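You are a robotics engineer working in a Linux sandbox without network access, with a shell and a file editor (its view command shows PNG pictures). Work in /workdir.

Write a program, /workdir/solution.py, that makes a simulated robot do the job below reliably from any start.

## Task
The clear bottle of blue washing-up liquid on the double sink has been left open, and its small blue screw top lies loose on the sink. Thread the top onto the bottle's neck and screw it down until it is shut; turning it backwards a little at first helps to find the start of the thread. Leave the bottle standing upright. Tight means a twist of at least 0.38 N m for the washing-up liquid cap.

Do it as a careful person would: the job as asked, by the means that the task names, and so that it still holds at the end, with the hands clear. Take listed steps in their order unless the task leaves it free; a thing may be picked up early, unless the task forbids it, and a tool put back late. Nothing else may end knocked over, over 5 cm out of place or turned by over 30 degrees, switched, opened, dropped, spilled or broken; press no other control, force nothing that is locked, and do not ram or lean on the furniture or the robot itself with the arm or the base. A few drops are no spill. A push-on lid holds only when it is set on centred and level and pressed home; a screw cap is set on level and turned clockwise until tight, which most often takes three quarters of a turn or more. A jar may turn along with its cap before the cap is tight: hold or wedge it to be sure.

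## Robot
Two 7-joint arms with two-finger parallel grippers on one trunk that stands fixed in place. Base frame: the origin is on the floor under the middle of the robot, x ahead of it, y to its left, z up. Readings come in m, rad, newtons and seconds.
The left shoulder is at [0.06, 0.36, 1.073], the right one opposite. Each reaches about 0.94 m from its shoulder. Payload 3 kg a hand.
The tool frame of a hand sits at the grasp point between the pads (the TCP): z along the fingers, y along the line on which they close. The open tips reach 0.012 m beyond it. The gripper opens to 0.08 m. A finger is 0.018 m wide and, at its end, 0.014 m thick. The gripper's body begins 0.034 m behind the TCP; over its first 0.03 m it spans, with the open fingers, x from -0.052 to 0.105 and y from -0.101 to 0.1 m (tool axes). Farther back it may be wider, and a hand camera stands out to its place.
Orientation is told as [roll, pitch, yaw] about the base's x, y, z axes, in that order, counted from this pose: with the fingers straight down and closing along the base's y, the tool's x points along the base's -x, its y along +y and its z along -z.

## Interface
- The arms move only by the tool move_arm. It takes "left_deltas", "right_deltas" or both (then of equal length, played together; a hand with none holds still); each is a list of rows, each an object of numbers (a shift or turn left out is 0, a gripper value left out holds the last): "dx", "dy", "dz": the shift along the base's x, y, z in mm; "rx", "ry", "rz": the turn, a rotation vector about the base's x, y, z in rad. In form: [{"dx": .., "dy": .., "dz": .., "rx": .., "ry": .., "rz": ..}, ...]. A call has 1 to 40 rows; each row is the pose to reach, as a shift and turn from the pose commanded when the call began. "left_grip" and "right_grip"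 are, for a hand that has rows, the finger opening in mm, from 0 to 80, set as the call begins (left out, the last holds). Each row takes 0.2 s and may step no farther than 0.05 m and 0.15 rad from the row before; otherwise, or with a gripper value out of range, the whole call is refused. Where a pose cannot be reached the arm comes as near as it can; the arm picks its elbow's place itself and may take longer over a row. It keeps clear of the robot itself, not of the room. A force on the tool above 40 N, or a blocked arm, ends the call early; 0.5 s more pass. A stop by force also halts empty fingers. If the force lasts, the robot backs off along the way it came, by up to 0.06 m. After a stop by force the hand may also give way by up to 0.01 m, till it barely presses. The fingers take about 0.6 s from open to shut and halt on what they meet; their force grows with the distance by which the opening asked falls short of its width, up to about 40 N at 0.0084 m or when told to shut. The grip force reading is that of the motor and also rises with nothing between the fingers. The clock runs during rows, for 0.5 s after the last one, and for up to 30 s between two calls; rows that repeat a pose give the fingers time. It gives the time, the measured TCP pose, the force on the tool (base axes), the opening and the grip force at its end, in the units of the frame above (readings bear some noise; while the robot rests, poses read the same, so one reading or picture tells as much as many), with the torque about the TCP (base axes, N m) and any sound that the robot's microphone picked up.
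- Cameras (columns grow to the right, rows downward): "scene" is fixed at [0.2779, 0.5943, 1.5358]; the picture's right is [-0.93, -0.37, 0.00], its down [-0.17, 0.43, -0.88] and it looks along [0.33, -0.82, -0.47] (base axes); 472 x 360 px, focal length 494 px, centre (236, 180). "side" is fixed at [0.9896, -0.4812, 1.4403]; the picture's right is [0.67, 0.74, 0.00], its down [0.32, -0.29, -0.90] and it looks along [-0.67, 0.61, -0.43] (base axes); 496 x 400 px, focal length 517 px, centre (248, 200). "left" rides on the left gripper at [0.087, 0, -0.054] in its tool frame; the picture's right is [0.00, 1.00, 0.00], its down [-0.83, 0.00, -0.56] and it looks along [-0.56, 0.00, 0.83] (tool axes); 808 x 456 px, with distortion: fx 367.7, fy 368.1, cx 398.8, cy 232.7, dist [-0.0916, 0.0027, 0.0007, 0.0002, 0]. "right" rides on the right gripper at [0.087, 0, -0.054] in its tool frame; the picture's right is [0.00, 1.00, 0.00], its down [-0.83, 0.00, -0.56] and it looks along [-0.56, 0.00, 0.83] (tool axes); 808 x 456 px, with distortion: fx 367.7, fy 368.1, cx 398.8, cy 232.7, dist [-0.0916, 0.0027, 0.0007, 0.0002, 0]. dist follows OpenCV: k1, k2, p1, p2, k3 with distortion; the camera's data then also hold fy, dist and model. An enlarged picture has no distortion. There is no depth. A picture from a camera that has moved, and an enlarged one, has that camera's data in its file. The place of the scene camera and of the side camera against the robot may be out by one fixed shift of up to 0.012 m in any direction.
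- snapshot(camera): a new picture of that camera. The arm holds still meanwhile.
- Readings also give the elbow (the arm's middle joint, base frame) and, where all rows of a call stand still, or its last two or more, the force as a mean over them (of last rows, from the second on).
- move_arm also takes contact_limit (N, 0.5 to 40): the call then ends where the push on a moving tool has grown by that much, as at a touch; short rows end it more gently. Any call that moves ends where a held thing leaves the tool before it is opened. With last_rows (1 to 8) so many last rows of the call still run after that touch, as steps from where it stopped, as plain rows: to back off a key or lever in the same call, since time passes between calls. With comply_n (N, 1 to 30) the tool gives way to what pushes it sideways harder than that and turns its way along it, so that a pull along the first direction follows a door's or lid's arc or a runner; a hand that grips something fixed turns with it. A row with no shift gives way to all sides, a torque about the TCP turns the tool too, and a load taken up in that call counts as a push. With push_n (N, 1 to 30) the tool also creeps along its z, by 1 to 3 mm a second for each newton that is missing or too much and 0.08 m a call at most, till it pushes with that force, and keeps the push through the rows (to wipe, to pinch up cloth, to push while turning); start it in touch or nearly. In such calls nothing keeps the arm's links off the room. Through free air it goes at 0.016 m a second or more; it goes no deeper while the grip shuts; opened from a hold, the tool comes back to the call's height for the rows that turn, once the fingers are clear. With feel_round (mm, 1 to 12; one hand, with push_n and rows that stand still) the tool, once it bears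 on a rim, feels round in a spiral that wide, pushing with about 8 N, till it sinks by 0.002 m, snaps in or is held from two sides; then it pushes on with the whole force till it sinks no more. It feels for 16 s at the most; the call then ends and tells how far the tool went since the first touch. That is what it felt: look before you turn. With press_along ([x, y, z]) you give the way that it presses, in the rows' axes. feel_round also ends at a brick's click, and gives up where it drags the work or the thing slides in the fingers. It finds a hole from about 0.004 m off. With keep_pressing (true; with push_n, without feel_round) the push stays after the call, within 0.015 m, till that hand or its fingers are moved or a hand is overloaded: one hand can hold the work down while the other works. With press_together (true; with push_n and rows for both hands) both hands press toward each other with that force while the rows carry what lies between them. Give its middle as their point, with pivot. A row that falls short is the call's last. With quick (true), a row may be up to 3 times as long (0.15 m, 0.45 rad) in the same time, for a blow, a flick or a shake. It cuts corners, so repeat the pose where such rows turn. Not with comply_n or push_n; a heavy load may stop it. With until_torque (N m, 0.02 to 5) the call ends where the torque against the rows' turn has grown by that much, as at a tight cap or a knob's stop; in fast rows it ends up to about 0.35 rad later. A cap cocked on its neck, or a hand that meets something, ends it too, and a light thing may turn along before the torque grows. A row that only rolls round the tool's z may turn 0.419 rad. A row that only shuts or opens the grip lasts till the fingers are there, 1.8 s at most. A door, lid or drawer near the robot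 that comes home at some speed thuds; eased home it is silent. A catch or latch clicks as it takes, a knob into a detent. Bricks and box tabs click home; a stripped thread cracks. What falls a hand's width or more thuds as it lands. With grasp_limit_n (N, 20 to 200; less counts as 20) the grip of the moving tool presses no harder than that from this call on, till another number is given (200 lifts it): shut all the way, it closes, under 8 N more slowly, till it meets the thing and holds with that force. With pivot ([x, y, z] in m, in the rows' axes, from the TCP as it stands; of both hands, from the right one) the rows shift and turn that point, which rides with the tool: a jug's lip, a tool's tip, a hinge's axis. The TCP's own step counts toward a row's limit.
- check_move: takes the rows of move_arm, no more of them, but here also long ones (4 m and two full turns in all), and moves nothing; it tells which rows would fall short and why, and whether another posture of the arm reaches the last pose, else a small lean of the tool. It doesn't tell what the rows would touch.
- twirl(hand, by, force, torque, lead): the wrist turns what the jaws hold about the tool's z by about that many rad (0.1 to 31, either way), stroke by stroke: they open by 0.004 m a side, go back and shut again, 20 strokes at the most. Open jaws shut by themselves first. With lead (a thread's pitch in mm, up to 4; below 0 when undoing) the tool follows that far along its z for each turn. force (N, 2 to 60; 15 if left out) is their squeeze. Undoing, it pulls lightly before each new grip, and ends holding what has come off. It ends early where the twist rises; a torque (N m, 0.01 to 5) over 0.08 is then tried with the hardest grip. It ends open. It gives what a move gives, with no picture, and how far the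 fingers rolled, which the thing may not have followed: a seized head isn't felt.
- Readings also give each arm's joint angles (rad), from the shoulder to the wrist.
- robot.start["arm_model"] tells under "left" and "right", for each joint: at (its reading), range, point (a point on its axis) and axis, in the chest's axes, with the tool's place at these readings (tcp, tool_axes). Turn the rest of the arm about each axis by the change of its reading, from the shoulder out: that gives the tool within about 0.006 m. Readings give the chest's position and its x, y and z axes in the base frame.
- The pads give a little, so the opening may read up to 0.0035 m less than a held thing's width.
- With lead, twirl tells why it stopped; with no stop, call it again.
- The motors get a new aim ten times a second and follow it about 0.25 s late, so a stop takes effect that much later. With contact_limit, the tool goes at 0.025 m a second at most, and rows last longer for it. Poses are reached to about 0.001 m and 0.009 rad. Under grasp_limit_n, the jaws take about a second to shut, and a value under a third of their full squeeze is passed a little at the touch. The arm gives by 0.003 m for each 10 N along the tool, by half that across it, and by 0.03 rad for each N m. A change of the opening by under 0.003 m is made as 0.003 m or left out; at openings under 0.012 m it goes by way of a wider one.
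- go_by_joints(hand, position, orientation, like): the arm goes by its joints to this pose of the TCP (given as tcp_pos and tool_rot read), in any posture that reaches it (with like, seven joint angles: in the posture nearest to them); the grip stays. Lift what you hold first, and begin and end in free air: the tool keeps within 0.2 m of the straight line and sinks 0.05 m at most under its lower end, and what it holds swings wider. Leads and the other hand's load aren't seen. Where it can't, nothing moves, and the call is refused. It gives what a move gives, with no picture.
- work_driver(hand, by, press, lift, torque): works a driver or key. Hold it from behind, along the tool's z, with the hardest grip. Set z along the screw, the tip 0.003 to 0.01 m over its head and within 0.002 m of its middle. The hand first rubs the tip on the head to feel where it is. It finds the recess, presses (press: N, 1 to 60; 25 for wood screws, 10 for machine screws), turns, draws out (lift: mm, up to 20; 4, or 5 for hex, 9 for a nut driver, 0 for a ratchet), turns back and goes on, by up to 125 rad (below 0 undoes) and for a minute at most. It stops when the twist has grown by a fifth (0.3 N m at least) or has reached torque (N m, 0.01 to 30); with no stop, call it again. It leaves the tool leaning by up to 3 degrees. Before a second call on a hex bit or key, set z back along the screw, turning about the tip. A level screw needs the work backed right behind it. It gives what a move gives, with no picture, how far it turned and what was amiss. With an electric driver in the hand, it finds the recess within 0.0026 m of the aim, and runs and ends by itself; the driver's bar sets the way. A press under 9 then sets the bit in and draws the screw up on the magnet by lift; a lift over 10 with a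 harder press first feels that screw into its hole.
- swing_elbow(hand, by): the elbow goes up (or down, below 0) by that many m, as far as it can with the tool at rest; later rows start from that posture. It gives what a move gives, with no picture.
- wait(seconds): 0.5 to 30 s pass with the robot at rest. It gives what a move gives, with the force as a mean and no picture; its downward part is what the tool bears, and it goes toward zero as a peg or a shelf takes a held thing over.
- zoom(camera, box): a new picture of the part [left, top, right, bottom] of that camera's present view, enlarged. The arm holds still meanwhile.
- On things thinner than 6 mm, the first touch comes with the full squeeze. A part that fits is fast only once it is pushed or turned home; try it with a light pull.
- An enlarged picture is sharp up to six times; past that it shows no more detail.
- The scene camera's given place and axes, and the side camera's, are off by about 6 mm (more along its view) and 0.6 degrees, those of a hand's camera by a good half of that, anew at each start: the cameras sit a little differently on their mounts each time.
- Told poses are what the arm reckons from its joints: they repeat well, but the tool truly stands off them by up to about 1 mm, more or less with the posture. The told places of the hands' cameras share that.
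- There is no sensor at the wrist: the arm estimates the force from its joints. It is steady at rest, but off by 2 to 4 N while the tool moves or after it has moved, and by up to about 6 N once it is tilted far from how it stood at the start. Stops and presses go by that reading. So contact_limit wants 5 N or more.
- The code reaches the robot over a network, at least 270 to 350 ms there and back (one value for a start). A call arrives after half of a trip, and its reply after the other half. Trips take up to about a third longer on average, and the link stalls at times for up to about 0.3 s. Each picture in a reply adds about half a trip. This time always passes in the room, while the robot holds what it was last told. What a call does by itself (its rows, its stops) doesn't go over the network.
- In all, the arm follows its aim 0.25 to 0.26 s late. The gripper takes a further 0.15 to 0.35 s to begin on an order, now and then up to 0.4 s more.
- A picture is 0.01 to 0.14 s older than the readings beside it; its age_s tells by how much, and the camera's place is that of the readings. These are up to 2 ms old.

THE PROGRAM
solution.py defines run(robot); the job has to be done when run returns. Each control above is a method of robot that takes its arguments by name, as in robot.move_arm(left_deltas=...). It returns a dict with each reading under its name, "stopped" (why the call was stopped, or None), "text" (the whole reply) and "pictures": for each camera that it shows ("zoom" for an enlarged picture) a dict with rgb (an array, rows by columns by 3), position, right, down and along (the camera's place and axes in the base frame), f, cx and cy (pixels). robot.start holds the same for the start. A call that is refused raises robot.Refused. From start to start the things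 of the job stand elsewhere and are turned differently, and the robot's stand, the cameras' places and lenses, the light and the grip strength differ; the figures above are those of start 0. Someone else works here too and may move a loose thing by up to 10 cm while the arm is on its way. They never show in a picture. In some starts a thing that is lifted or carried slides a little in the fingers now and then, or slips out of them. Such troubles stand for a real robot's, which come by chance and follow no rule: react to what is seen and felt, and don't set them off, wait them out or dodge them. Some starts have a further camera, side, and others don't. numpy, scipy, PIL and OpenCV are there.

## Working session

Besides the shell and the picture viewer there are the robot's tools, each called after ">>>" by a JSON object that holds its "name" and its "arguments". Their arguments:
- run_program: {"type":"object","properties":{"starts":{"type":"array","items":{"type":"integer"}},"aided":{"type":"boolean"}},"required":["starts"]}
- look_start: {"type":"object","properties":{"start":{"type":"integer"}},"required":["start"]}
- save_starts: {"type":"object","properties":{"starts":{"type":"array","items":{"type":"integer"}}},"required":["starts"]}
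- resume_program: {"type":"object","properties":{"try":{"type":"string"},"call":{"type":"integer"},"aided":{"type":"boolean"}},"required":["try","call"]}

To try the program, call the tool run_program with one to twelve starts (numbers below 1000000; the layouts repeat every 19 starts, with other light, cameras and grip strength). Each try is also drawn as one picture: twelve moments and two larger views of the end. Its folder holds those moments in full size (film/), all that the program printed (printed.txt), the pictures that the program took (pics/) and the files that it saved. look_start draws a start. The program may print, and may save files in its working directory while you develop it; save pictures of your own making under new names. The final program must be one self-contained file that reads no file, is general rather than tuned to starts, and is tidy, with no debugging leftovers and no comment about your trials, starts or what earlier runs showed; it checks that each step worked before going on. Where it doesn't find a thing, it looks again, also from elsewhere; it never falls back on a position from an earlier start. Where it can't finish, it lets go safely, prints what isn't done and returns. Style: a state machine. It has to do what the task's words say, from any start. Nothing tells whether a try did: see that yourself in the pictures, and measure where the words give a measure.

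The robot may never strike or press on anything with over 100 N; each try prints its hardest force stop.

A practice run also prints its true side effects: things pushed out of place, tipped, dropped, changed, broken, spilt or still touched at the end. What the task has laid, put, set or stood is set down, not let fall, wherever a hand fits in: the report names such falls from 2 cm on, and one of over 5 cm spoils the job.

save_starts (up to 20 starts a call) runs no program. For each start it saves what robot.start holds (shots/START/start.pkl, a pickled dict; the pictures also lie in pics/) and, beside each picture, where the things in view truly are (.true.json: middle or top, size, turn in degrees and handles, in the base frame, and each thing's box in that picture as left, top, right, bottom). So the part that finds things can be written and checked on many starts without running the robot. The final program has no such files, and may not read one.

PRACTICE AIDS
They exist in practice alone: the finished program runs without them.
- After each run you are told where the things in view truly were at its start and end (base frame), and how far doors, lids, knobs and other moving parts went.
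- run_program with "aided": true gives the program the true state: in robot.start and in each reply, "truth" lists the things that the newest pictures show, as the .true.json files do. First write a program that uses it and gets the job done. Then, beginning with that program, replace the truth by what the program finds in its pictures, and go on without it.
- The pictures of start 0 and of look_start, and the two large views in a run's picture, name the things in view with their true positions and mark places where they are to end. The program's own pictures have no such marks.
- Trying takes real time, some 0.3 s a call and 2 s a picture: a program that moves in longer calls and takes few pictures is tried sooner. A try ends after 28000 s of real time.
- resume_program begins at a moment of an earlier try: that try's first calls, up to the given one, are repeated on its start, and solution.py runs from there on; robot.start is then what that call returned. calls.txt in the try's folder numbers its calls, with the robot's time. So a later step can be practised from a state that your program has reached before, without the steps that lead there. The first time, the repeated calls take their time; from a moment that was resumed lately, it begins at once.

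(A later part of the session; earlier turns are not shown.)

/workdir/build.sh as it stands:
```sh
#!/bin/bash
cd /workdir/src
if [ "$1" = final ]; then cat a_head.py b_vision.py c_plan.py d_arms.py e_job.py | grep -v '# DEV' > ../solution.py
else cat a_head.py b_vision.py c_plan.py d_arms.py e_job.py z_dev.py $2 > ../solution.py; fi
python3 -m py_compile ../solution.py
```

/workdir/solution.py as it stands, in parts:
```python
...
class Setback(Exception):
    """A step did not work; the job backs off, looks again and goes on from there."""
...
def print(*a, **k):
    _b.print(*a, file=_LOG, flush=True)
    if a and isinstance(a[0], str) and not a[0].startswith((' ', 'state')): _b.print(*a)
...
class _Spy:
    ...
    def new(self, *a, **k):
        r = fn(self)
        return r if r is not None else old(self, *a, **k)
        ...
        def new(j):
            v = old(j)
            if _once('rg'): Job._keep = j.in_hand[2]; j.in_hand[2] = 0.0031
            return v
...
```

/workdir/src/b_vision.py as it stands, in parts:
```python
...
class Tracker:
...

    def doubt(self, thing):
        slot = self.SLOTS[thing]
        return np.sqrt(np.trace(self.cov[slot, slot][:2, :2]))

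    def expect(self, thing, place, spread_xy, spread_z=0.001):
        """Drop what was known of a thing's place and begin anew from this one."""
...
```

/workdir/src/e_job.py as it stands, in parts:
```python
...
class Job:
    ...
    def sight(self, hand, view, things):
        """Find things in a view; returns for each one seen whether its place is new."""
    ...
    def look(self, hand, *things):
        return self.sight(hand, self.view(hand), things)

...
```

>>> {"name": "run_program", "arguments": {"starts": [6,8,23,24,27,29,30,32], "aided": true}}

```text
start 6: the program ran to its end; ended at 272 s after 135 calls; force stops 0; side effects: none; picture: runs/016_start6/film.png
truly, at the start (base frame, m): washing-up liquid middle [0.801, -0.03, 0.987], turned 180.0 degrees
truly, at the end (base frame, m): washing-up liquid middle [0.891, -0.036, 0.987], turned 150.0 degrees
truly, parts that move: near sink tap knob turns from 0 (shut) to 90 (open) degrees: 0 at the start, 0 to 0 on the way, 0 at the end; near sink tap spout turns from -70 (shut) to 70 (open) degrees: -48 at the start, -48 to -48 on the way, -48 at the end
FAULT rim /workdir/runs/016_start6
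setback: the bottle's place is out of reach
SUNK [0.4 0.2 0.1]
twist 0.69 N m after 0.76 turns
collar at [ 0.6421 -0.0343  1.0822]
done: the cap is tight and the bottle stands upright

start 8: the program ran to its end; ended at 175 s after 90 calls; force stops 0; side effects: none; picture: runs/016_start8/film.png
truly, at the start (base frame, m): washing-up liquid middle [0.804, 0.019, 0.987], turned 75.0 degrees; near sink tap spout middle [1.014, 0.235, 1.288], turned to -48.0 degrees (shut -70.0, open 70.0); near sink tap knob middle [1.004, 0.19, 1.13], turned to 0.0 degrees (shut 0.0, open 90.0); washing-up liquid cap middle [0.65, 0.02, 0.885], turned 180.0 degrees
truly, at the end (base frame, m): washing-up liquid middle [0.801, 0.019, 0.987], turned 75.0 degrees
truly, parts that move: near sink tap spout turns from -70 (shut) to 70 (open) degrees: -48 at the start, -48 to -48 on the way, -48 at the end; near sink tap knob turns from 0 (shut) to 90 (open) degrees: 0 at the start, 0 to 0 on the way, 0 at the end
FAULT falsecatch /workdir/runs/016_start8
SUNK [-0.2  0.1 -1.3]
twist 0.36 N m after 0.71 turns
twist 0.66 N m after 0.77 turns
collar at [0.6482 0.0193 1.08  ]
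done: the cap is tight and the bottle stands upright

start 23: the program ran to its end; ended at 229 s after 122 calls; force stops 0; side effects: none; picture: runs/016_start23/film.png
truly, at the start (base frame, m): washing-up liquid middle [0.553, 0.036, 0.987], turned 95.0 degrees; washing-up liquid cap middle [0.65, 0.07, 0.885], turned 180.0 degrees
truly, at the end (base frame, m): washing-up liquid middle [0.553, 0.037, 0.987], turned 95.0 degrees; washing-up liquid cap middle [0.553, 0.037, 1.094], turned -24.0 degrees
truly, parts that move: near sink tap knob turns from 0 (shut) to 90 (open) degrees: 0 at the start, 0 to 0 on the way, 0 at the end; near sink tap spout turns from -70 (shut) to 70 (open) degrees: -48 at the start, -48 to -48 on the way, -48 at the end
FAULT lean /workdir/runs/016_start23
setback: the cap sat badly in the fingers
SUNK [ 0.  -0.3 -0.1]
twist 0.63 N m after 0.76 turns
collar at [ 0.551  -0.0697  1.0826]
done: the cap is tight and the bottle stands upright

start 24: the program ran to its end; ended at 190 s after 103 calls; force stops 0; side effects: none; picture: runs/016_start24/film.png
truly, at the start (base frame, m): washing-up liquid middle [0.746, -0.03, 0.987], turned 180.0 degrees; washing-up liquid cap middle [0.65, -0.03, 0.885], turned 180.0 degrees; near sink tap spout middle [1.014, 0.185, 1.288], turned to -48.0 degrees (shut -70.0, open 70.0); near sink tap knob middle [1.004, 0.14, 1.13], turned to 0.0 degrees (shut 0.0, open 90.0)
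truly, at the end (base frame, m): washing-up liquid middle [0.747, -0.032, 0.987], turned 180.0 degrees
truly, parts that move: near sink tap spout turns from -70 (shut) to 70 (open) degrees: -48 at the start, -48 to -48 on the way, -48 at the end; near sink tap knob turns from 0 (shut) to 90 (open) degrees: 0 at the start, 0 to 0 on the way, 0 at the end
FAULT lostbottle /workdir/runs/016_start24
SUNK [ 0.4 -0.2 -1.6]
setback: injected: bottle let go
twist 0.43 N m after 0.75 turns
twist 0.68 N m after 0.78 turns
collar at [ 0.6757 -0.0325  1.0812]
done: the cap is tight and the bottle stands upright

start 27: the program ran to its end; ended at 172 s after 90 calls; force stops 0; side effects: none; picture: runs/016_start27/film.png
truly, at the start (base frame, m): washing-up liquid middle [0.804, 0.019, 0.987], turned 75.0 degrees; far sink tap knob middle [1.004, -0.313, 1.204], turned to 0.0 degrees (shut 0.0, open 90.0)
truly, at the end (base frame, m): washing-up liquid middle [0.805, 0.018, 0.987], turned 75.0 degrees
truly, parts that move: far sink tap knob turns from 0 (shut) to 90 (open) degrees: 0 at the start, 0 to 0 on the way, 0 at the end; near sink tap knob turns from 0 (shut) to 90 (open) degrees: 0 at the start, 0 to 0 on the way, 0 at the end; near sink tap spout turns from -70 (shut) to 70 (open) degrees: -48 at the start, -48 to -48 on the way, -48 at the end
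FAULT tightonce /workdir/runs/016_start27
SUNK [-0.2  0.1 -0.7]
setback: injected: tight
twist 0.77 N m after 0.76 turns
collar at [0.6519 0.0154 1.0819]
done: the cap is tight and the bottle stands upright

start 29: the program ran to its end; ended at 193 s after 96 calls; force stops 0; side effects: none; picture: runs/016_start29/film.png
truly, at the start (base frame, m): washing-up liquid middle [0.541, 0.117, 0.987], turned 79.0 degrees
truly, at the end (base frame, m): washing-up liquid middle [0.541, 0.117, 0.987], turned 76.0 degrees; washing-up liquid cap middle [0.541, 0.117, 1.094], turned 9.0 degrees
truly, parts that move: near sink tap knob turns from 0 (shut) to 90 (open) degrees: 0 at the start, 0 to 0 on the way, 0 at the end
FAULT bottleslip /workdir/runs/016_start29
setback: the bottle slipped out of the fingers
SUNK [ 0.1 -0.3 -0.1]
twist 0.54 N m after 0.77 turns
collar at [0.5435 0.1492 1.0821]
setback: the bottle slipped out of the fingers
done: the cap is tight and the bottle stands upright

start 30: the program ran to its end; ended at 260 s after 114 calls; force stops 0; side effects: none; picture: runs/016_start30/film.png
truly, at the start (base frame, m): washing-up liquid middle [0.791, 0.066, 0.987], turned -96.0 degrees
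truly, at the end (base frame, m): washing-up liquid middle [0.79, 0.067, 0.987], turned -98.0 degrees
truly, parts that move: near sink tap knob turns from 0 (shut) to 90 (open) degrees: 0 at the start, 0 to 0 on the way, 0 at the end; near sink tap spout turns from -70 (shut) to 70 (open) degrees: -48 at the start, -48 to -48 on the way, -48 at the end
FAULT unscrew /workdir/runs/016_start30
SUNK [-0.3 -0.3 -0.8]
twist 0.50 N m after 0.76 turns
twist 0.71 N m after 0.78 turns
setback: the cap did not run true on the thread
SUNK [ 0.   0.2 -1. ]
twist 0.52 N m after 0.74 turns
collar at [0.6135 0.0681 1.081 ]
done: the cap is tight and the bottle stands upright

start 32: the program ran to its end; ended at 261 s after 126 calls; force stops 0; side effects: none; picture: runs/016_start32/film.png
truly, at the start (base frame, m): washing-up liquid middle [0.544, 0.0, 0.987], turned -180.0 degrees; washing-up liquid cap middle [0.65, 0.02, 0.885], turned 180.0 degrees
truly, at the end (base frame, m): washing-up liquid middle [0.544, 0.005, 0.987], turned -174.0 degrees; washing-up liquid cap middle [0.544, 0.005, 1.094], turned 18.0 degrees
truly, parts that move: near sink tap knob turns from 0 (shut) to 90 (open) degrees: 0 at the start, 0 to 0 on the way, 0 at the end; near sink tap spout turns from -70 (shut) to 70 (open) degrees: -48 at the start, -48 to -48 on the way, -48 at the end
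FAULT regrip /workdir/runs/016_start32
setback: the cap sat badly in the fingers
SUNK [-0.1  0.2 -1.2]
twist 0.51 N m after 0.78 turns
twist 0.71 N m after 0.79 turns
collar at [0.5498 0.149  1.0814]
done: the cap is tight and the bottle stands upright
```

```bash
cd /workdir && grep -n "^state\|^setback" runs/016_start6/log.txt | tr '\n' ' '; echo; grep -B14 -A6 "^setback" runs/016_start6/log.txt | cut -c1-210; grep -c feel_round runs/016_*/log.txt | tr '\n' ' '
```

```text
2:state: locate_sink 9:state: survey 52:state: pick_cap 67:state: bring_bottle 74:setback: the bottle's place is out of reach 75:state: back_off 89:state: survey 107:state: pick_cap 122:state: bring_bottle 141:state: set_cap 153:state: start_thread 158:state: run_down 163:state: tighten 176:state: check_cap 180:state: put_back 189:state: check_bottle 
  #41 snapshot right
     saw cap by right [ 0.7009 -0.0304  0.8947] est [ 0.7004 -0.0299  0.8951] err [0.4 0.1] nis 0.2 moved False [0.55 1.   0.  ] [ 0.7 -1.5  1.8  0.8 -0.4 -4.5]
  #42 75.1 move r {} [0.7001,-0.0305,0.8977] [0.0,0.0,0.0] w0.0499 g0.1 Fz-0.2 Tz-0.07,0.14 | b[0.892,-0.035,0.987]y150t0 c[0.7,-0.03,0.885]y180t0
  #43 76.9 move r {'contact_limit': 8} [0.7005,-0.0293,0.8892] [0.0,0.0,0.0] w0.0499 g0.1 Fz0.7 Tz-0.05,0.12 | b[0.892,-0.035,0.987]y150t0 c[0.7,-0.03,0.885]y180t0
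  #44 78.3 move r {'grip': 0.0} [0.7005,-0.0294,0.8896] [0.0,0.0,0.0] w0.0286 g34.8 Fz1.0 Tz-0.06,0.15 | b[0.892,-0.035,0.987]y150t0 c[0.7,-0.029,0.885]y-180t1
  #45 79.9 move r {} [0.7002,-0.0292,0.9398] [0.0,0.0,0.0] w0.0286 g34.9 Fz-0.4 Tz0.0,0.16 | b[0.892,-0.035,0.987]y150t0 c[0.7,-0.029,0.935]y-180t1
  #46 82.3 move r {} [0.7004,-0.0298,1.1445] [0.0,0.002,0.002] w0.0286 g34.7 Fz-1.6 Tz-0.02,0.16 | b[0.892,-0.035,0.987]y150t0 c[0.7,-0.03,1.14]y-180t1
state: bring_bottle
  #47 86.7 move r {} [0.6029,-0.2338,1.1458] [0.0,0.005,1.597] w0.0286 g34.9 Fz0.0 Tz0.08,0.01 | b[0.892,-0.035,0.987]y150t0 c[0.602,-0.233,1.141]y-88t1
  #48 zoom right
     held [-0.0018  0.0003 -0.0036 -0.0008] share 0.89 true [-0.0008  0.0009 -0.0052]
  #49 94.6 move l {'grip': 80.0} [0.7792,0.0973,1.1331] [0.433,1.564,2.702] w0.0801 g0.0 Fz0.1 Tz0.15,0.18 | b[0.892,-0.035,0.987]y150t0 c[0.602,-0.233,1.141]y-88t1
  #50 snapshot left
     saw bottle by left [ 0.8951 -0.0354  1.0817] est [ 0.8935 -0.0354  1.0808] err [ 1.5 -0.4] nis 1.1 moved False [0.41 0.27 1.   0.  ] [ 2.6 -0.1  3.6  4.   3.5  3.5]
setback: the bottle's place is out of reach
state: back_off
  #51 96.2 move l {'grip': 80.0} [0.7792,0.0975,1.1333] [0.363,1.566,2.632] w0.0801 g0.1 Fz0.2 Tz0.15,0.18 | b[0.892,-0.035,0.987]y150t0 c[0.602,-0.233,1.141]y-89t1
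  #52 103.4 move l {} [0.4804,0.3606,1.2628] [-0.005,0.003,-0.649] w0.0801 g0.2 Fz0.3 Tz0.0,0.12 | b[0.892,-0.035,0.987]y150t0 c[0.602,-0.233,1.141]y-89t1
  #53 snapshot left
  #54 107.2 move l {} [0.6869,0.123,1.2445] [-0.003,-0.002,-0.895] w0.0801 g0.1 Fz0.7 Tz0.1,0.15 | b[0.892,-0.035,0.987]y150t0 c[0.602,-0.233,1.141]y-89t1
  #55 snapshot left
runs/016_start23/log.txt:0 runs/016_start24/log.txt:0 runs/016_start27/log.txt:0 runs/016_start29/log.txt:0 runs/016_start30/log.txt:0 runs/016_start32/log.txt:0 runs/016_start6/log.txt:0 runs/016_start8/log.txt:0 
```

```bash
cd /workdir && ./build.sh final && awk 'length>100{print FILENAME": "FNR": "length}' solution.py; grep -n "DEV\|open(\|truth" solution.py; wc -l solution.py; python3 - <<'EOF'
import ast,re
s=open('/workdir/solution.py').read(); t=ast.parse(s)
names=[]
for n in ast.walk(t):
    if isinstance(n,(ast.FunctionDef,ast.ClassDef)): names.append(n.name)
    if isinstance(n,ast.Name) and isinstance(n.ctx,ast.Store) and n.id.isupper(): names.append(n.id)
print('unused:',[n for n in set(names) if len(re.findall(r'\b'+n+r'\b',s))<2])
EOF
sed -n '/^class Job/,$p' solution.py
```

```text
1154 solution.py
unused: ['__getitem__', 'doubt']
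class Job:
    """The state machine.  Each state does one step, checks it and returns the next state.

    Every way back to an earlier state leads through a setback, and these are counted.
    """

    MAX_SETBACKS = 8
    LIFT = 0.005                  # the bottle is carried this far above the sink
    CAP_OPENING = 0.05
    STROKE = 2.2                  # rad
    TWIST_AIM = 1.7 * TIGHT
    FINGER_BOX = [130, 156, 670, 456]     # the part of a hand's picture that shows its fingers
    LOOKOUTS = ((0.15, 0.1, -0.9), (0.1, 0.0, 0.0), (0.0, 0.15, -1.2), (0.15, 0.25, 0.0))

    def __init__(self, robot):
        self.robot = robot
        self.arms = Arms(robot)
        self.tracker = Tracker()
        self.sink = None
        self.holder, self.capper = "left", "right"
        self.home = None          # where the bottle stood before the robot moved it
        self.holding = False      # the holder has the bottle
        self.in_hand = None       # the cap's place in the capper's frame, while it carries it
        self.turned = None        # how far the cap has been screwed on, once its thread has caught
        self.tight = False

    def run(self):
        state, setbacks = self.locate_sink, 0
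        while state:
            print("state:", state.__name__)
            try:
                state = state()
            except (Setback, self.robot.Refused) as trouble:
                print("setback:", trouble)
                setbacks += 1
                state = self.back_off if setbacks <= self.MAX_SETBACKS else self.give_up

    # -- looking

    def view(self, hand, box=None):
        if box:
            picture = self.robot.zoom(camera=hand, box=box)["pictures"]["zoom"]
        else:
            picture = self.robot.snapshot(camera=hand)["pictures"][hand]
        return View(picture, self.arms.pose(hand), self.tracker[hand])

    def sight(self, hand, view, things):
        """Find things in a view; returns for each one seen whether its place is new."""
        seen = {}
        if "bottle" in things:
            collar = find_bottle(view) if self.turned is None else find_capped_bottle(view)
            if collar is not None:
                seen["bottle"] = self.tracker.update("bottle", hand, view, collar,
                                                     SINK_Z + COLLAR_TOP)
        if "cap" in things:
            bottle = self.tracker["bottle"] if "bottle" in self.tracker.known else None
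            cap = find_cap(view, bottle)
            if cap is not None:
                seen["cap"] = self.tracker.update("cap", hand, view, cap, SINK_Z + CAP_H)
        return seen

    def look(self, hand, *things):
        return self.sight(hand, self.view(hand), things)

    def rest(self, hand, inward=0.65):
        """Hold a hand high and out of the way, turned so that its camera overlooks the sink."""
        pose = shoulder(hand) + (0.42, 0.0, 0.19), from_above(-inward * SIDE[hand])
        if not all(np.allclose(a, b, atol=0.02) for a, b in zip(pose, self.arms.pose(hand))):
            self.arms.go(hand, *pose, slack=0.03)

    def look_from_above(self, hand, place, yaw, things, z=OVER_Z + 0.03):
        axes = from_above(yaw)
        tcp = at_height(place[:2] - 0.06 * heading(yaw), z)
        self.arms.go(hand, within_reach(hand, tcp, axes), axes, slack=0.1)
        return self.look(hand, *things)

    def search(self, hands, things):
        """Look from the resting poses, then from further places; returns what was not seen."""
        missing = set(things)
        for hand in hands:
            self.rest(hand)
        for hand in hands:
            missing -= set(self.look(hand, *things))
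        for hand in hands:
            for x, y, yaw in np.array(self.LOOKOUTS) * (1, SIDE[hand], SIDE[hand]):
                if missing:
                    place = self.sink.place(x, y)
                    missing -= set(self.look_from_above(hand, place, yaw, things, OVER_Z + 0.1))
            self.rest(hand)
        return missing

    def look_at_held_cap(self):
        """Measure how the cap sits in the fingers."""
        if not self.grips_cap():
            raise Setback("the cap has slipped out of the fingers")
        view = self.view(self.capper, self.FINGER_BOX)
        found = find_held_cap(view, *self.arms.pose(self.capper), self.in_hand)
        self.in_hand = need(found, "the cap cannot be made out between the fingers")
        return view

    # -- handling the bottle

    def grips_bottle(self):
        return abs(self.arms.width(self.holder) - 2 * BOTTLE_R) < 0.006

    def held_collar(self):
        tcp, axes = self.arms.pose(self.holder)
        return at_height(tcp + HOLD_SHORT * axes[:, 2], SINK_Z + COLLAR_TOP)

    def holder_pose(self, place, back=0.0, up=0.0):
        pose = hold_pose(self.holder, self.sink, place, back, up)
        return need(pose, "the bottle's place is out of reach")

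    def work_place(self):
        place = plan_work_place(self.holder, self.sink, self.tracker["bottle"])
        return need(place, "there is no place that both hands reach")

    def shut_on_bottle(self):
        self.arms.grip(self.holder, 0.0)
        self.holding = self.grips_bottle()
        if not self.holding:
            raise Setback("the fingers missed the bottle")

    def take_bottle(self):
        """Come up to the bottle in stages, with a look at each, and grip it."""
        hand = self.holder
        for back, up in ((0.17, 0.14), (0.078, 0.04)):
            self.arms.go(hand, *self.holder_pose(self.tracker["bottle"], back, up), grip=0.08)
            moved = self.look(hand, "bottle").get("bottle")
            if moved or (moved is None and self.turned is None):
                raise Setback("the bottle is not where it was")
        if self.home is None:
            self.home = self.tracker["bottle"][:2]
        self.arms.go(hand, *self.holder_pose(self.tracker["bottle"], 0.055, 0.005))
        self.arms.go(hand, *self.holder_pose(self.tracker["bottle"]), step=0.02)
        self.shut_on_bottle()

    def stand_bottle(self):
        """Lower the held bottle onto the sink and loosen the fingers, which stands it plumb."""
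        hand = self.holder
        if not self.arms.touch(hand, (HOLD_Z - 0.015 - self.arms.pose(hand)[0][2]) * UP):
            raise Setback("the bottle found no footing")
        self.arms.grip(hand, 0.072)
        self.holding = False

    def carry_bottle(self, goal):
        """Carry the bottle low over the flat top and stand it down between the fingers."""
        hand, here = self.holder, self.held_collar()
        if gap(here, goal) > 0.012:
            self.arms.go(hand, at_height(self.arms.pose(hand)[0], HOLD_Z + self.LIFT), step=0.004)
            for corner in self.sink.route(here, goal)[1:]:
                self.arms.go(hand, *self.holder_pose(corner, up=self.LIFT), step=0.018)
                if not self.grips_bottle():
                    raise Setback("the bottle slipped out of the fingers")
        self.stand_bottle()
        self.tracker.expect("bottle", self.held_collar(), 0.004)

    def shift_bottle(self, goal):
        """Stand the held bottle at this place and hold it there."""
        self.carry_bottle(goal)
        self.arms.go(self.holder, at_height(self.arms.pose(self.holder)[0], HOLD_Z))
        self.shut_on_bottle()

    def leave_bottle(self):
        hand = self.holder
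        self.arms.grip(hand, 0.08)
        self.holding = False
        tcp, axes = self.arms.pose(hand)
        if tcp[2] < HOLD_Z + 0.1:
            self.arms.go(hand, tcp - 0.07 * axes[:, 2], step=0.025, slack=0.02)
            self.arms.go(hand, at_height(tcp - 0.17 * axes[:, 2], HOLD_Z + 0.14), slack=0.05)

    def return_bottle(self):
        if not self.holding and gap(self.tracker["bottle"], self.home) > 0.03:
            self.take_bottle()
        if self.holding:
            self.carry_bottle(self.home)
        self.leave_bottle()

    # -- handling the cap

    def grips_cap(self):
        return abs(self.arms.width(self.capper) - 2 * CAP_R) < 0.004

    def cap_pose(self, top, yaw):
        """The capper's pose that holds the cap level with the middle of its top at this point."""
        axes = from_above(yaw) @ turn([0.0, -self.in_hand[3], 0.0])
        return top - axes @ self.in_hand[:3], axes

    def cap_top(self):
        tcp, axes = self.arms.pose(self.capper)
        return tcp + axes @ self.in_hand[:3]

    def stroke_start(self):
        """The yaw that leaves the capper's wrist a long clockwise stroke."""
        return 1.1 - 0.5 * SIDE[self.capper]

    def raise_capper(self):
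        tcp, axes = self.arms.pose(self.capper)
        if tcp[2] < OVER_Z - 0.005:
            self.arms.go(self.capper, tcp + min(0.05, OVER_Z - tcp[2]) * UP, step=0.02, slack=0.01)
        if tcp[2] < OVER_Z - 0.055:
            above = within_reach(self.capper, at_height(tcp, OVER_Z), axes)
            self.arms.go(self.capper, above, slack=0.02)

    def free_capper(self):
        """Lift the capper clear, with open fingers unless it carries the cap."""
        if self.in_hand is None or not self.grips_cap():
            self.let_go_cap()
        self.raise_capper()

    def lay_down_cap(self):
        """Stand the held cap on a free part of the flat top and take the hand away."""
        hand = self.capper
        place = need(plan_lay_down(hand, self.sink, self.tracker["bottle"]),
                     "there is no free place for the cap")
        for height in (OVER_Z, SINK_Z + CAP_H + 0.015):
            self.arms.go(hand, *self.cap_pose(at_height(place, height), 0.0), slack=0.01)
        if not self.arms.touch(hand, -0.03 * UP):
            raise Setback("the cap found no footing")
        self.tracker.expect("cap", at_height(self.cap_top(), SINK_Z + CAP_H), 0.004)
        self.let_go_cap()
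        self.raise_capper()

    def twist(self):
        """The twist about the upright between the two hands, as both wrists read it."""
        return (self.arms.now[self.capper + "_ft_torque"][2] -
                self.arms.now[self.holder + "_ft_torque"][2]) / 2

    def let_go_cap(self):
        """Open the fingers; the drop of the reading is the twist that the cap truly bore."""
        loaded = self.twist()
        self.arms.grip(self.capper, self.CAP_OPENING)
        self.in_hand = None
        return loaded - self.twist()

    def take_threaded_cap(self, yaw):
        """Turn the open fingers to this yaw and grip the cap on the neck."""
        hand, axes = self.capper, from_above(yaw)
        if gap(self.arms.pose(hand)[0], self.tracker["bottle"]) > 0.008:
            above = at_height(self.tracker["bottle"], OVER_Z)
            self.arms.go(hand, above, axes, grip=self.CAP_OPENING)
            self.look(hand, "bottle")
        self.arms.go(hand, at_height(self.tracker["bottle"], SINK_Z + CAP_SEATED + 0.016), axes)
        self.arms.grip(hand, 0.0)
        if not self.grips_cap():
            raise Setback("the fingers missed the cap on the neck")

    # -- states

    def locate_sink(self):
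        """Find the sink from where the hands are and from their resting poses."""
        views = [self.view(hand) for hand in SIDE]
        for inward in (0.65, 0.2, 1.1):
            for hand in SIDE:
                self.rest(hand, inward)
            views += [self.view(hand) for hand in SIDE]
            found = find_sink(views)
            if found is not None:
                self.sink = Sink(*found)
                return self.survey
        raise Setback("the sink is not in sight")

    def survey(self):
        """Find the cap and the bottle, share out the work, and look again from close by."""
        things = ("bottle", "cap")
        missing = self.search(list(SIDE), things)
        if missing:
            raise Setback("not found: " + ", ".join(sorted(missing)))
        self.holder = need(choose_holder(self.sink, self.tracker["cap"], self.tracker["bottle"]),
                           "the bottle or the cap is out of reach")
        self.capper = OTHER[self.holder]
        middle = (self.tracker["cap"] + self.tracker["bottle"]) / 2
        for yaw in (-1.2, 0.1):
            seen = self.look_from_above(self.capper, middle, SIDE[self.capper] * yaw, things)
            if any(seen.values()):
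                raise Setback("something has been moved")
        cap, bottle = self.tracker["cap"], self.tracker["bottle"]
        pick = plan_pick(self.capper, cap, bottle)
        parking = plan_parking(self.holder, self.sink, cap, bottle)
        if pick and (parking is None or pick[0] < parking[0]):
            return self.pick_cap
        return self.make_room

    def make_room(self):
        """Move the bottle far enough for the other hand to come down on the cap."""
        self.rest(self.capper)
        self.take_bottle()
        if self.look(self.capper, "cap").get("cap"):
            raise Setback("the cap has been moved")
        parking = plan_parking(self.holder, self.sink, self.tracker["cap"], self.tracker["bottle"])
        self.shift_bottle(need(parking, "there is no place that frees the cap")[1])
        pick = plan_pick(self.capper, self.tracker["cap"], self.tracker["bottle"])
        tcp, axes = self.arms.pose(self.holder)
        body = np.array([tcp + axes @ (0, y, z) for y in (-0.1, -0.05, 0, 0.05, 0.1)
                         for z in (-0.034, -0.12, -0.2)])
        if pick is None or room_for_pick(self.capper, *pick[1:], body, 0.0) < 0.04:
            self.leave_bottle()
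            self.rest(self.holder)
        return self.pick_cap

    def pick_cap(self):
        """Come down on the cap in stages, with a look at each, grip it and lift it."""
        hand = self.capper
        for z in (OVER_Z, PICK_Z + 0.12, PICK_Z + 0.045):
            pick = plan_pick(hand, self.tracker["cap"], self.tracker["bottle"])
            _, tcp, axes = need(pick, "the bottle stands too near the cap")
            above = within_reach(hand, at_height(tcp, z), axes)
            self.arms.go(hand, above, axes, grip=self.CAP_OPENING)
            seen = self.look(hand, "bottle", "cap") if z == OVER_Z else self.look(hand, "cap")
            if any(seen.values()) or ("cap" not in seen and z < OVER_Z):
                raise Setback("something has been moved")
        tcp = at_height(self.tracker["cap"], tcp[2])
        self.arms.go(hand, tcp + 0.008 * UP, axes, step=0.02)
        self.arms.touch(hand, tcp - self.arms.pose(hand)[0], limit=8)
        self.arms.grip(hand, 0.0)
        if not self.grips_cap():
            raise Setback("the fingers missed the cap")
        tcp, axes = self.arms.pose(hand)
        top = (at_height(self.tracker["cap"], SINK_Z + CAP_H) - tcp) @ axes
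        self.in_hand = np.array([top[0], 0.0, top[2], np.arcsin(axes[2, 0])])
        self.raise_capper()
        if not self.grips_cap():
            raise Setback("the cap has slipped out of the fingers")
        return self.bring_bottle

    def bring_bottle(self):
        """Hold the bottle where the other hand can work on it from above."""
        along_rim = self.sink.local(self.work_place())[1] + 0.2 * SIDE[self.capper]
        beside = at_height(self.sink.place(0.0, along_rim), OVER_Z)
        self.arms.go(self.capper, beside, from_above(self.stroke_start()), slack=0.02)
        if self.turned is None:
            self.look_at_held_cap()
            if self.in_hand[2] > 0.003 or abs(self.in_hand[3]) > 0.1:
                return self.regrip_cap
        if not self.holding:
            self.take_bottle()
        self.shift_bottle(self.work_place())
        return self.set_cap if self.turned is None else self.run_down

    def regrip_cap(self):
        """Lay down a cap that sits badly in the fingers, to pick it afresh."""
        self.lay_down_cap()
        raise Setback("the cap sat badly in the fingers")

    def set_cap(self):
        """Line the cap up with the neck and lower it till it rests on the thread."""
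        hand, yaw = self.capper, self.stroke_start()
        collar = self.held_collar()

        def over_neck(edge):
            return self.cap_pose(collar + (edge + CAP_H - COLLAR_TOP) * UP, yaw)

        for clearance in (0.035, 0.02):
            self.arms.go(hand, *over_neck(BOTTLE_H + clearance))
            # Cap and collar come from one picture, so the camera's own error drops out.
            view = self.look_at_held_cap()
            collar = need(find_bottle(view, near=collar), "the neck is not in sight")
        self.arms.go(hand, *over_neck(BOTTLE_H + 0.005), step=0.01)
        resting, _ = over_neck(CAP_RESTING)
        self.arms.touch(hand, resting - 0.006 * UP - self.arms.pose(hand)[0])
        if self.arms.pose(hand)[0][2] > resting[2] + 0.005:
            self.arms.play(hand, [row(), row()], push_n=6, feel_round=5)
        if abs(self.arms.pose(hand)[0][2] - resting[2]) > 0.005 or not self.grips_cap():
            raise Setback("the cap did not sink onto the neck")
        return self.start_thread

    def start_thread(self):
        """Turn back a little, then forward under a light push, and try the cap with a pull."""
        hand = self.capper
        self.arms.screw(hand, -0.25, 0.04, self.cap_top(), push_n=5, until_torque=0.15)
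        angle, _ = self.arms.screw(hand, self.STROKE, 0.12, self.cap_top(),
                                   push_n=5, until_torque=0.3)
        if not self.arms.touch(hand, 0.016 * UP):
            raise Setback("the thread has not caught")
        self.turned = angle
        self.tracker.expect("bottle", at_height(self.cap_top(), SINK_Z + COLLAR_TOP), 0.002)
        self.let_go_cap()
        return self.run_down

    def run_down(self):
        """Turn stroke by stroke till the cap meets its seat."""
        for _ in range(6):
            self.take_threaded_cap(self.stroke_start())
            angle, stopped = self.arms.screw(self.capper, self.STROKE, 0.1, lead=PITCH,
                                             until_torque=0.25)
            self.turned += angle
            binds = abs(self.let_go_cap()) > 0.15
            if self.turned > np.pi and (stopped or binds):
                return self.tighten
            if stopped and binds:     # within half a turn: the cap sits cocked
                break
        return self.unscrew

    def tighten(self):
        """Twist in small steps till the cap bears well over the twist that is asked for."""
        for margin in (1.35, 1.35, 1.35, 1.25, 1.15, 1.1):
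            self.take_threaded_cap(self.stroke_start())
            slack = self.twist()
            for _ in range(8):
                short = self.TWIST_AIM - (self.twist() - slack)
                if short < 0.02:
                    break
                angle, _ = self.arms.screw(self.capper, np.clip(0.25 * short, 0.035, 0.1), 0.05)
                self.turned += angle
            twist = self.let_go_cap()
            print(f"twist {twist:.2f} N m after {self.turned / (2 * np.pi):.2f} turns")
            if twist > margin * TIGHT:
                return self.check_cap
        raise Setback("the cap does not get tight")

    def check_cap(self):
        """See that the tight cap sits no higher than a shut one."""
        self.raise_capper()
        for _ in range(3):
            collar = find_capped_bottle(self.view(self.capper, self.FINGER_BOX))
            if collar is not None:
                self.tight = collar[2] < SINK_Z + COLLAR_TOP + 0.006
                return self.put_back if self.tight else self.unscrew
            tcp, axes = self.arms.pose(self.capper)
            self.arms.go(self.capper, tcp + 0.015 * UP, turn(-0.6 * UP) @ axes)
        raise Setback("the cap is not seen on the neck")

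    def unscrew(self):
        """Take a cap that does not run true off again, to set it on anew."""
        self.take_threaded_cap(0.0)
        self.arms.twirl(self.capper, -2.5 * np.pi, -PITCH)
        self.arms.grip(self.capper, 0.0)
        if not self.grips_cap() or self.arms.touch(self.capper, 0.02 * UP, limit=8):
            raise Setback("the cap does not come off again")
        self.turned, self.in_hand = None, np.array([0.0, 0.0, -0.005, 0.0])
        raise Setback("the cap did not run true on the thread")

    def put_back(self):
        """Stand the shut bottle where it was and take the hands away."""
        self.rest(self.capper)
        self.return_bottle()
        return self.check_bottle

    def check_bottle(self):
        """See that the bottle stands upright with its cap on."""
        seen = self.look(self.holder, "bottle") or not self.search(list(SIDE), ["bottle"])
        self.rest(self.holder)
        if seen:
            print("done: the cap is tight and the bottle stands upright")
        else:
            print("not done: the cap is tight, but the bottle is not seen standing upright")
        return None

    def back_off(self):
        """Get the hands out of the way and choose the state to go on from."""
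        if self.sink is None:
            return self.locate_sink
        self.free_capper()
        self.holding = self.holding and self.grips_bottle()
        if not self.holding or (self.in_hand is None and self.turned is None):
            self.leave_bottle()
            if self.in_hand is None and self.turned is None:
                return self.survey
            if self.search([self.holder], ["bottle"]):
                raise Setback("the bottle is not found")
        if self.tight:
            return self.put_back
        if self.turned is None and not can_hold(self.holder, self.sink, self.tracker["bottle"]):
            self.lay_down_cap()
            return self.survey
        return self.bring_bottle

    def give_up(self):
        """Set down whatever is held, clear the hands and say what is left undone."""
        steps = [self.free_capper, lambda: self.in_hand is None or self.lay_down_cap(),
                 lambda: self.rest(self.capper), lambda: not self.holding or self.return_bottle(),
                 self.leave_bottle, lambda: self.rest(self.holder)]
        for step in steps:
            try:
                step()
            except (Setback, self.robot.Refused) as trouble:
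                print("setback:", trouble)
        if self.tight:
            print("not done: the cap is tight, but the bottle may not be back in its place")
        elif self.turned is not None:
            print("not done: the cap is on the thread but not tight")
        else:
            print("not done: the cap is not on the bottle")
        return None


def run(robot):
    Job(robot).run()
```

```bash
cd /workdir && python3 - <<'EOF'
def sub(f,a,b,n=1):
    s=open('src/'+f).read(); assert s.count(a)==n,(f,a,s.count(a))
    open('src/'+f,'w').write(s.replace(a,b))
sub('b_vision.py','''    def doubt(self, thing):
        slot = self.SLOTS[thing]
        return np.sqrt(np.trace(self.cov[slot, slot][:2, :2]))

''','')
f='e_job.py'
sub(f,'''            print("state:", state.__name__)
''','''            print("state:", state.__name__)  # DEV
''')
sub(f,'''                print("setback:", trouble)
                setbacks += 1''','''                print(f"setback in {state.__name__}: {trouble}")
                setbacks += 1''')
sub(f,'''                print("setback:", trouble)
        if self.tight''','''                print(f"setback in give_up: {trouble}")
        if self.tight''')
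sub(f,'''    def sight(self, hand, view, things):
        """Find things in a view; returns for each one seen whether its place is new."""
        seen = {}
''','''    def look(self, hand, *things):
        """Find things in a new picture; returns for each one seen whether its place is new."""
        view, seen = self.view(hand), {}
''')
sub(f,'''    def look(self, hand, *things):
        return self.sight(hand, self.view(hand), things)

''','')
sub(f,'''    LOOKOUTS = ((''','''    # Further places to look at, as x, y on the sink and the left hand's yaw.
    LOOKOUTS = ((''')
sub(f,'''        """Twist in small steps till the cap bears well over the twist that is asked for."""
''','''        """Twist in small steps till the cap bears well over the twist that is asked for.

        The margin covers the reading's noise; it narrows if the fingers keep slipping.
        """
''')
sub(f,'''            raise Setback("the cap has slipped out of the fingers")
        view =''','''            raise Setback("the cap has slipped out of the fingers")
        view =''')
EOF
./build.sh final; grep -n "DEV\|open(\|truth\|print(" solution.py; awk 'length>100{print FNR": "length}' solution.py; cp solution.py final_v1.py; md5sum solution.py
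```

```text
695:                print(f"setback in {state.__name__}: {trouble}")
1068:            print(f"twist {twist:.2f} N m after {self.turned / (2 * np.pi):.2f} turns")
1106:            print("done: the cap is tight and the bottle stands upright")
1108:            print("not done: the cap is tight, but the bottle is not seen standing upright")
1139:                print(f"setback in give_up: {trouble}")
1141:            print("not done: the cap is tight, but the bottle may not be back in its place")
1143:            print("not done: the cap is on the thread but not tight")
1145:            print("not done: the cap is not on the bottle")
58f52334da66bc311e5b18345d8fe4e3  solution.py
```

>>> {"name": "run_program", "arguments": {"starts": [2000,2001,2002,2003,2004,2005,2006,2007,2008,2009,2010,2011], "aided": false}}

```text
start 2000: the program ran to its end; ended at 141 s after 71 calls; force stops 0; side effects: none; picture: runs/017_start2000/film.png
truly, at the start (base frame, m): washing-up liquid middle [0.746, -0.03, 0.987], turned 180.0 degrees; washing-up liquid cap middle [0.65, -0.03, 0.885], turned 180.0 degrees
truly, at the end (base frame, m): washing-up liquid middle [0.746, -0.032, 0.987], turned 180.0 degrees
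truly, parts that move: near sink tap knob turns from 0 (shut) to 90 (open) degrees: 0 at the start, 0 to 0 on the way, 0 at the end; far sink tap knob turns from 0 (shut) to 90 (open) degrees: 0 at the start, 0 to 0 on the way, 0 at the end
twist 0.61 N m after 0.74 turns
done: the cap is tight and the bottle stands upright

start 2001: the program ran to its end; ended at 153 s after 77 calls; force stops 0; side effects: none; picture: runs/017_start2001/film.png
truly, at the start (base frame, m): washing-up liquid middle [0.801, -0.03, 0.987], turned 180.0 degrees
truly, at the end (base frame, m): washing-up liquid middle [0.801, -0.03, 0.987], turned 177.0 degrees
truly, parts that move: near sink tap spout turns from -70 (shut) to 70 (open) degrees: -48 at the start, -48 to -48 on the way, -48 at the end; near sink tap knob turns from 0 (shut) to 90 (open) degrees: 0 at the start, 0 to 0 on the way, 0 at the end
twist 0.58 N m after 0.74 turns
done: the cap is tight and the bottle stands upright

start 2002: the program ran to its end; ended at 152 s after 78 calls; force stops 0; side effects: none; picture: runs/017_start2002/film.png
truly, at the start (base frame, m): washing-up liquid middle [0.755, 0.02, 0.987], turned 180.0 degrees; far sink tap knob middle [1.004, -0.313, 1.204], turned to 0.0 degrees (shut 0.0, open 90.0); far sink tap spout middle [0.994, -0.313, 1.362], turned to 0.0 degrees (shut -70.0, open 70.0); near sink tap spout middle [1.014, 0.235, 1.288], turned to -48.0 degrees (shut -70.0, open 70.0); washing-up liquid cap middle [0.65, 0.02, 0.885], turned 180.0 degrees; near sink tap knob middle [1.004, 0.19, 1.13], turned to 0.0 degrees (shut 0.0, open 90.0)
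truly, at the end (base frame, m): washing-up liquid middle [0.755, 0.019, 0.987], turned 180.0 degrees
truly, parts that move: far sink tap knob turns from 0 (shut) to 90 (open) degrees: 0 at the start, 0 to 0 on the way, 0 at the end; far sink tap spout turns from -70 (shut) to 70 (open) degrees: 0 at the start, 0 to 0 on the way, 0 at the end; near sink tap spout turns from -70 (shut) to 70 (open) degrees: -48 at the start, -48 to -48 on the way, -48 at the end; near sink tap knob turns from 0 (shut) to 90 (open) degrees: 0 at the start, 0 to 0 on the way, 0 at the end
twist 0.64 N m after 0.74 turns
done: the cap is tight and the bottle stands upright

start 2003: the program ran to its end; ended at 147 s after 75 calls; force stops 0; side effects: none; picture: runs/017_start2003/film.png
truly, at the start (base frame, m): washing-up liquid middle [0.804, 0.019, 0.987], turned 75.0 degrees; near sink tap spout middle [1.014, 0.235, 1.288], turned to -48.0 degrees (shut -70.0, open 70.0); near sink tap knob middle [1.004, 0.19, 1.13], turned to 0.0 degrees (shut 0.0, open 90.0)
truly, at the end (base frame, m): washing-up liquid middle [0.809, 0.02, 0.987], turned 71.0 degrees
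truly, parts that move: near sink tap spout turns from -70 (shut) to 70 (open) degrees: -48 at the start, -48 to -48 on the way, -48 at the end; near sink tap knob turns from 0 (shut) to 90 (open) degrees: 0 at the start, 0 to 0 on the way, 0 at the end; far sink tap knob turns from 0 (shut) to 90 (open) degrees: 0 at the start, 0 to 0 on the way, 0 at the end; far sink tap spout turns from -70 (shut) to 70 (open) degrees: 0 at the start, 0 to 0 on the way, 0 at the end
twist 0.59 N m after 0.74 turns
done: the cap is tight and the bottle stands upright

start 2004: the program ran to its end; ended at 153 s after 76 calls; force stops 0; side effects: none; picture: runs/017_start2004/film.png
truly, at the start (base frame, m): washing-up liquid middle [0.746, 0.07, 0.987], turned 180.0 degrees; near sink tap spout middle [1.014, 0.285, 1.288], turned to -48.0 degrees (shut -70.0, open 70.0)
truly, at the end (base frame, m): washing-up liquid middle [0.745, 0.069, 0.987], turned -180.0 degrees; washing-up liquid cap middle [0.745, 0.069, 1.094], turned 7.0 degrees
truly, parts that move: near sink tap spout turns from -70 (shut) to 70 (open) degrees: -48 at the start, -48 to -48 on the way, -48 at the end; near sink tap knob turns from 0 (shut) to 90 (open) degrees: 0 at the start, 0 to 0 on the way, 0 at the end
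twist 0.55 N m after 0.75 turns
done: the cap is tight and the bottle stands upright

start 2005: the program ran to its end; ended at 157 s after 79 calls; force stops 0; side effects: none; picture: runs/017_start2005/film.png
truly, at the start (base frame, m): washing-up liquid middle [0.541, 0.117, 0.987], turned 79.0 degrees
truly, at the end (base frame, m): washing-up liquid middle [0.541, 0.115, 0.987], turned 78.0 degrees; washing-up liquid cap middle [0.541, 0.115, 1.094], turned 9.0 degrees
twist 0.57 N m after 0.74 turns
done: the cap is tight and the bottle stands upright

start 2006: the program ran to its end; ended at 155 s after 79 calls; force stops 0; side effects: none; picture: runs/017_start2006/film.png
truly, at the start (base frame, m): washing-up liquid middle [0.791, 0.066, 0.987], turned -96.0 degrees; far sink tap spout middle [0.994, -0.263, 1.362], turned to 0.0 degrees (shut -70.0, open 70.0); far sink tap knob middle [1.004, -0.263, 1.204], turned to 0.0 degrees (shut 0.0, open 90.0); washing-up liquid cap middle [0.65, 0.07, 0.885], turned 180.0 degrees
truly, at the end (base frame, m): washing-up liquid middle [0.79, 0.065, 0.987], turned -97.0 degrees
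truly, parts that move: far sink tap spout turns from -70 (shut) to 70 (open) degrees: 0 at the start, 0 to 0 on the way, 0 at the end; far sink tap knob turns from 0 (shut) to 90 (open) degrees: 0 at the start, 0 to 0 on the way, 0 at the end; near sink tap knob turns from 0 (shut) to 90 (open) degrees: 0 at the start, 0 to 0 on the way, 0 at the end
twist 0.43 N m after 0.77 turns
twist 0.66 N m after 0.78 turns
done: the cap is tight and the bottle stands upright

start 2007: the program ran to its end; ended at 155 s after 79 calls; force stops 0; side effects: none; picture: runs/017_start2007/film.png
truly, at the start (base frame, m): washing-up liquid middle [0.812, 0.017, 0.987], turned 87.0 degrees; far sink tap knob middle [1.004, -0.313, 1.204], turned to 0.0 degrees (shut 0.0, open 90.0); far sink tap spout middle [0.994, -0.313, 1.362], turned to 0.0 degrees (shut -70.0, open 70.0)
truly, at the end (base frame, m): washing-up liquid middle [0.812, 0.016, 0.987], turned 76.0 degrees
truly, parts that move: far sink tap knob turns from 0 (shut) to 90 (open) degrees: 0 at the start, 0 to 0 on the way, 0 at the end; far sink tap spout turns from -70 (shut) to 70 (open) degrees: 0 at the start, 0 to 0 on the way, 0 at the end; near sink tap spout turns from -70 (shut) to 70 (open) degrees: -48 at the start, -48 to -48 on the way, -48 at the end; near sink tap knob turns from 0 (shut) to 90 (open) degrees: 0 at the start, 0 to 0 on the way, 0 at the end
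twist 0.70 N m after 0.75 turns
done: the cap is tight and the bottle stands upright

start 2008: the program ran to its end; ended at 162 s after 81 calls; force stops 0; side effects: none; picture: runs/017_start2008/film.png
truly, at the start (base frame, m): washing-up liquid middle [0.544, 0.0, 0.987], turned -180.0 degrees
truly, at the end (base frame, m): washing-up liquid middle [0.544, 0.008, 0.987], turned -179.0 degrees; washing-up liquid cap middle [0.544, 0.008, 1.094], turned 18.0 degrees
twist 0.74 N m after 0.76 turns
done: the cap is tight and the bottle stands upright

start 2009: the program ran to its end; ended at 185 s after 90 calls; force stops 0; side effects: none; picture: runs/017_start2009/film.png
truly, at the start (base frame, m): washing-up liquid middle [0.716, 0.014, 0.987], turned 178.0 degrees; near sink tap spout middle [1.014, 0.235, 1.288], turned to -48.0 degrees (shut -70.0, open 70.0); far sink tap spout middle [0.994, -0.313, 1.362], turned to 0.0 degrees (shut -70.0, open 70.0)
truly, at the end (base frame, m): washing-up liquid middle [0.716, 0.015, 0.987], turned 178.0 degrees; washing-up liquid cap middle [0.716, 0.015, 1.094], turned 11.0 degrees
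truly, parts that move: near sink tap spout turns from -70 (shut) to 70 (open) degrees: -48 at the start, -48 to -48 on the way, -48 at the end; far sink tap spout turns from -70 (shut) to 70 (open) degrees: 0 at the start, 0 to 0 on the way, 0 at the end; near sink tap knob turns from 0 (shut) to 90 (open) degrees: 0 at the start, 0 to 0 on the way, 0 at the end
twist 0.66 N m after 0.74 turns
done: the cap is tight and the bottle stands upright

start 2010: the program ran to its end; ended at 139 s after 71 calls; force stops 0; side effects: none; picture: runs/017_start2010/film.png
truly, at the start (base frame, m): washing-up liquid middle [0.748, 0.02, 0.987], turned 180.0 degrees; far sink tap knob middle [1.004, -0.313, 1.204], turned to 0.0 degrees (shut 0.0, open 90.0); far sink tap spout middle [0.994, -0.313, 1.362], turned to 0.0 degrees (shut -70.0, open 70.0); near sink tap spout middle [1.014, 0.235, 1.288], turned to -48.0 degrees (shut -70.0, open 70.0); near sink tap knob middle [1.004, 0.19, 1.13], turned to 0.0 degrees (shut 0.0, open 90.0); washing-up liquid cap middle [0.65, 0.02, 0.885], turned 180.0 degrees
truly, at the end (base frame, m): washing-up liquid middle [0.749, 0.02, 0.987], turned 176.0 degrees
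truly, parts that move: far sink tap knob turns from 0 (shut) to 90 (open) degrees: 0 at the start, 0 to 0 on the way, 0 at the end; far sink tap spout turns from -70 (shut) to 70 (open) degrees: 0 at the start, 0 to 0 on the way, 0 at the end; near sink tap spout turns from -70 (shut) to 70 (open) degrees: -48 at the start, -48 to -48 on the way, -48 at the end; near sink tap knob turns from 0 (shut) to 90 (open) degrees: 0 at the start, 0 to 0 on the way, 0 at the end
twist 0.64 N m after 0.74 turns
done: the cap is tight and the bottle stands upright

start 2011: the program ran to its end; ended at 143 s after 74 calls; force stops 0; side effects: none; picture: runs/017_start2011/film.png
truly, at the start (base frame, m): washing-up liquid middle [0.75, 0.02, 0.987], turned 180.0 degrees; washing-up liquid cap middle [0.65, 0.02, 0.885], turned -180.0 degrees
truly, at the end (base frame, m): washing-up liquid middle [0.75, 0.02, 0.987], turned 180.0 degrees
truly, parts that move: near sink tap knob turns from 0 (shut) to 90 (open) degrees: 0 at the start, 0 to 0 on the way, 0 at the end; far sink tap knob turns from 0 (shut) to 90 (open) degrees: 0 at the start, 0 to 0 on the way, 0 at the end
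twist 0.66 N m after 0.74 turns
done: the cap is tight and the bottle stands upright
```

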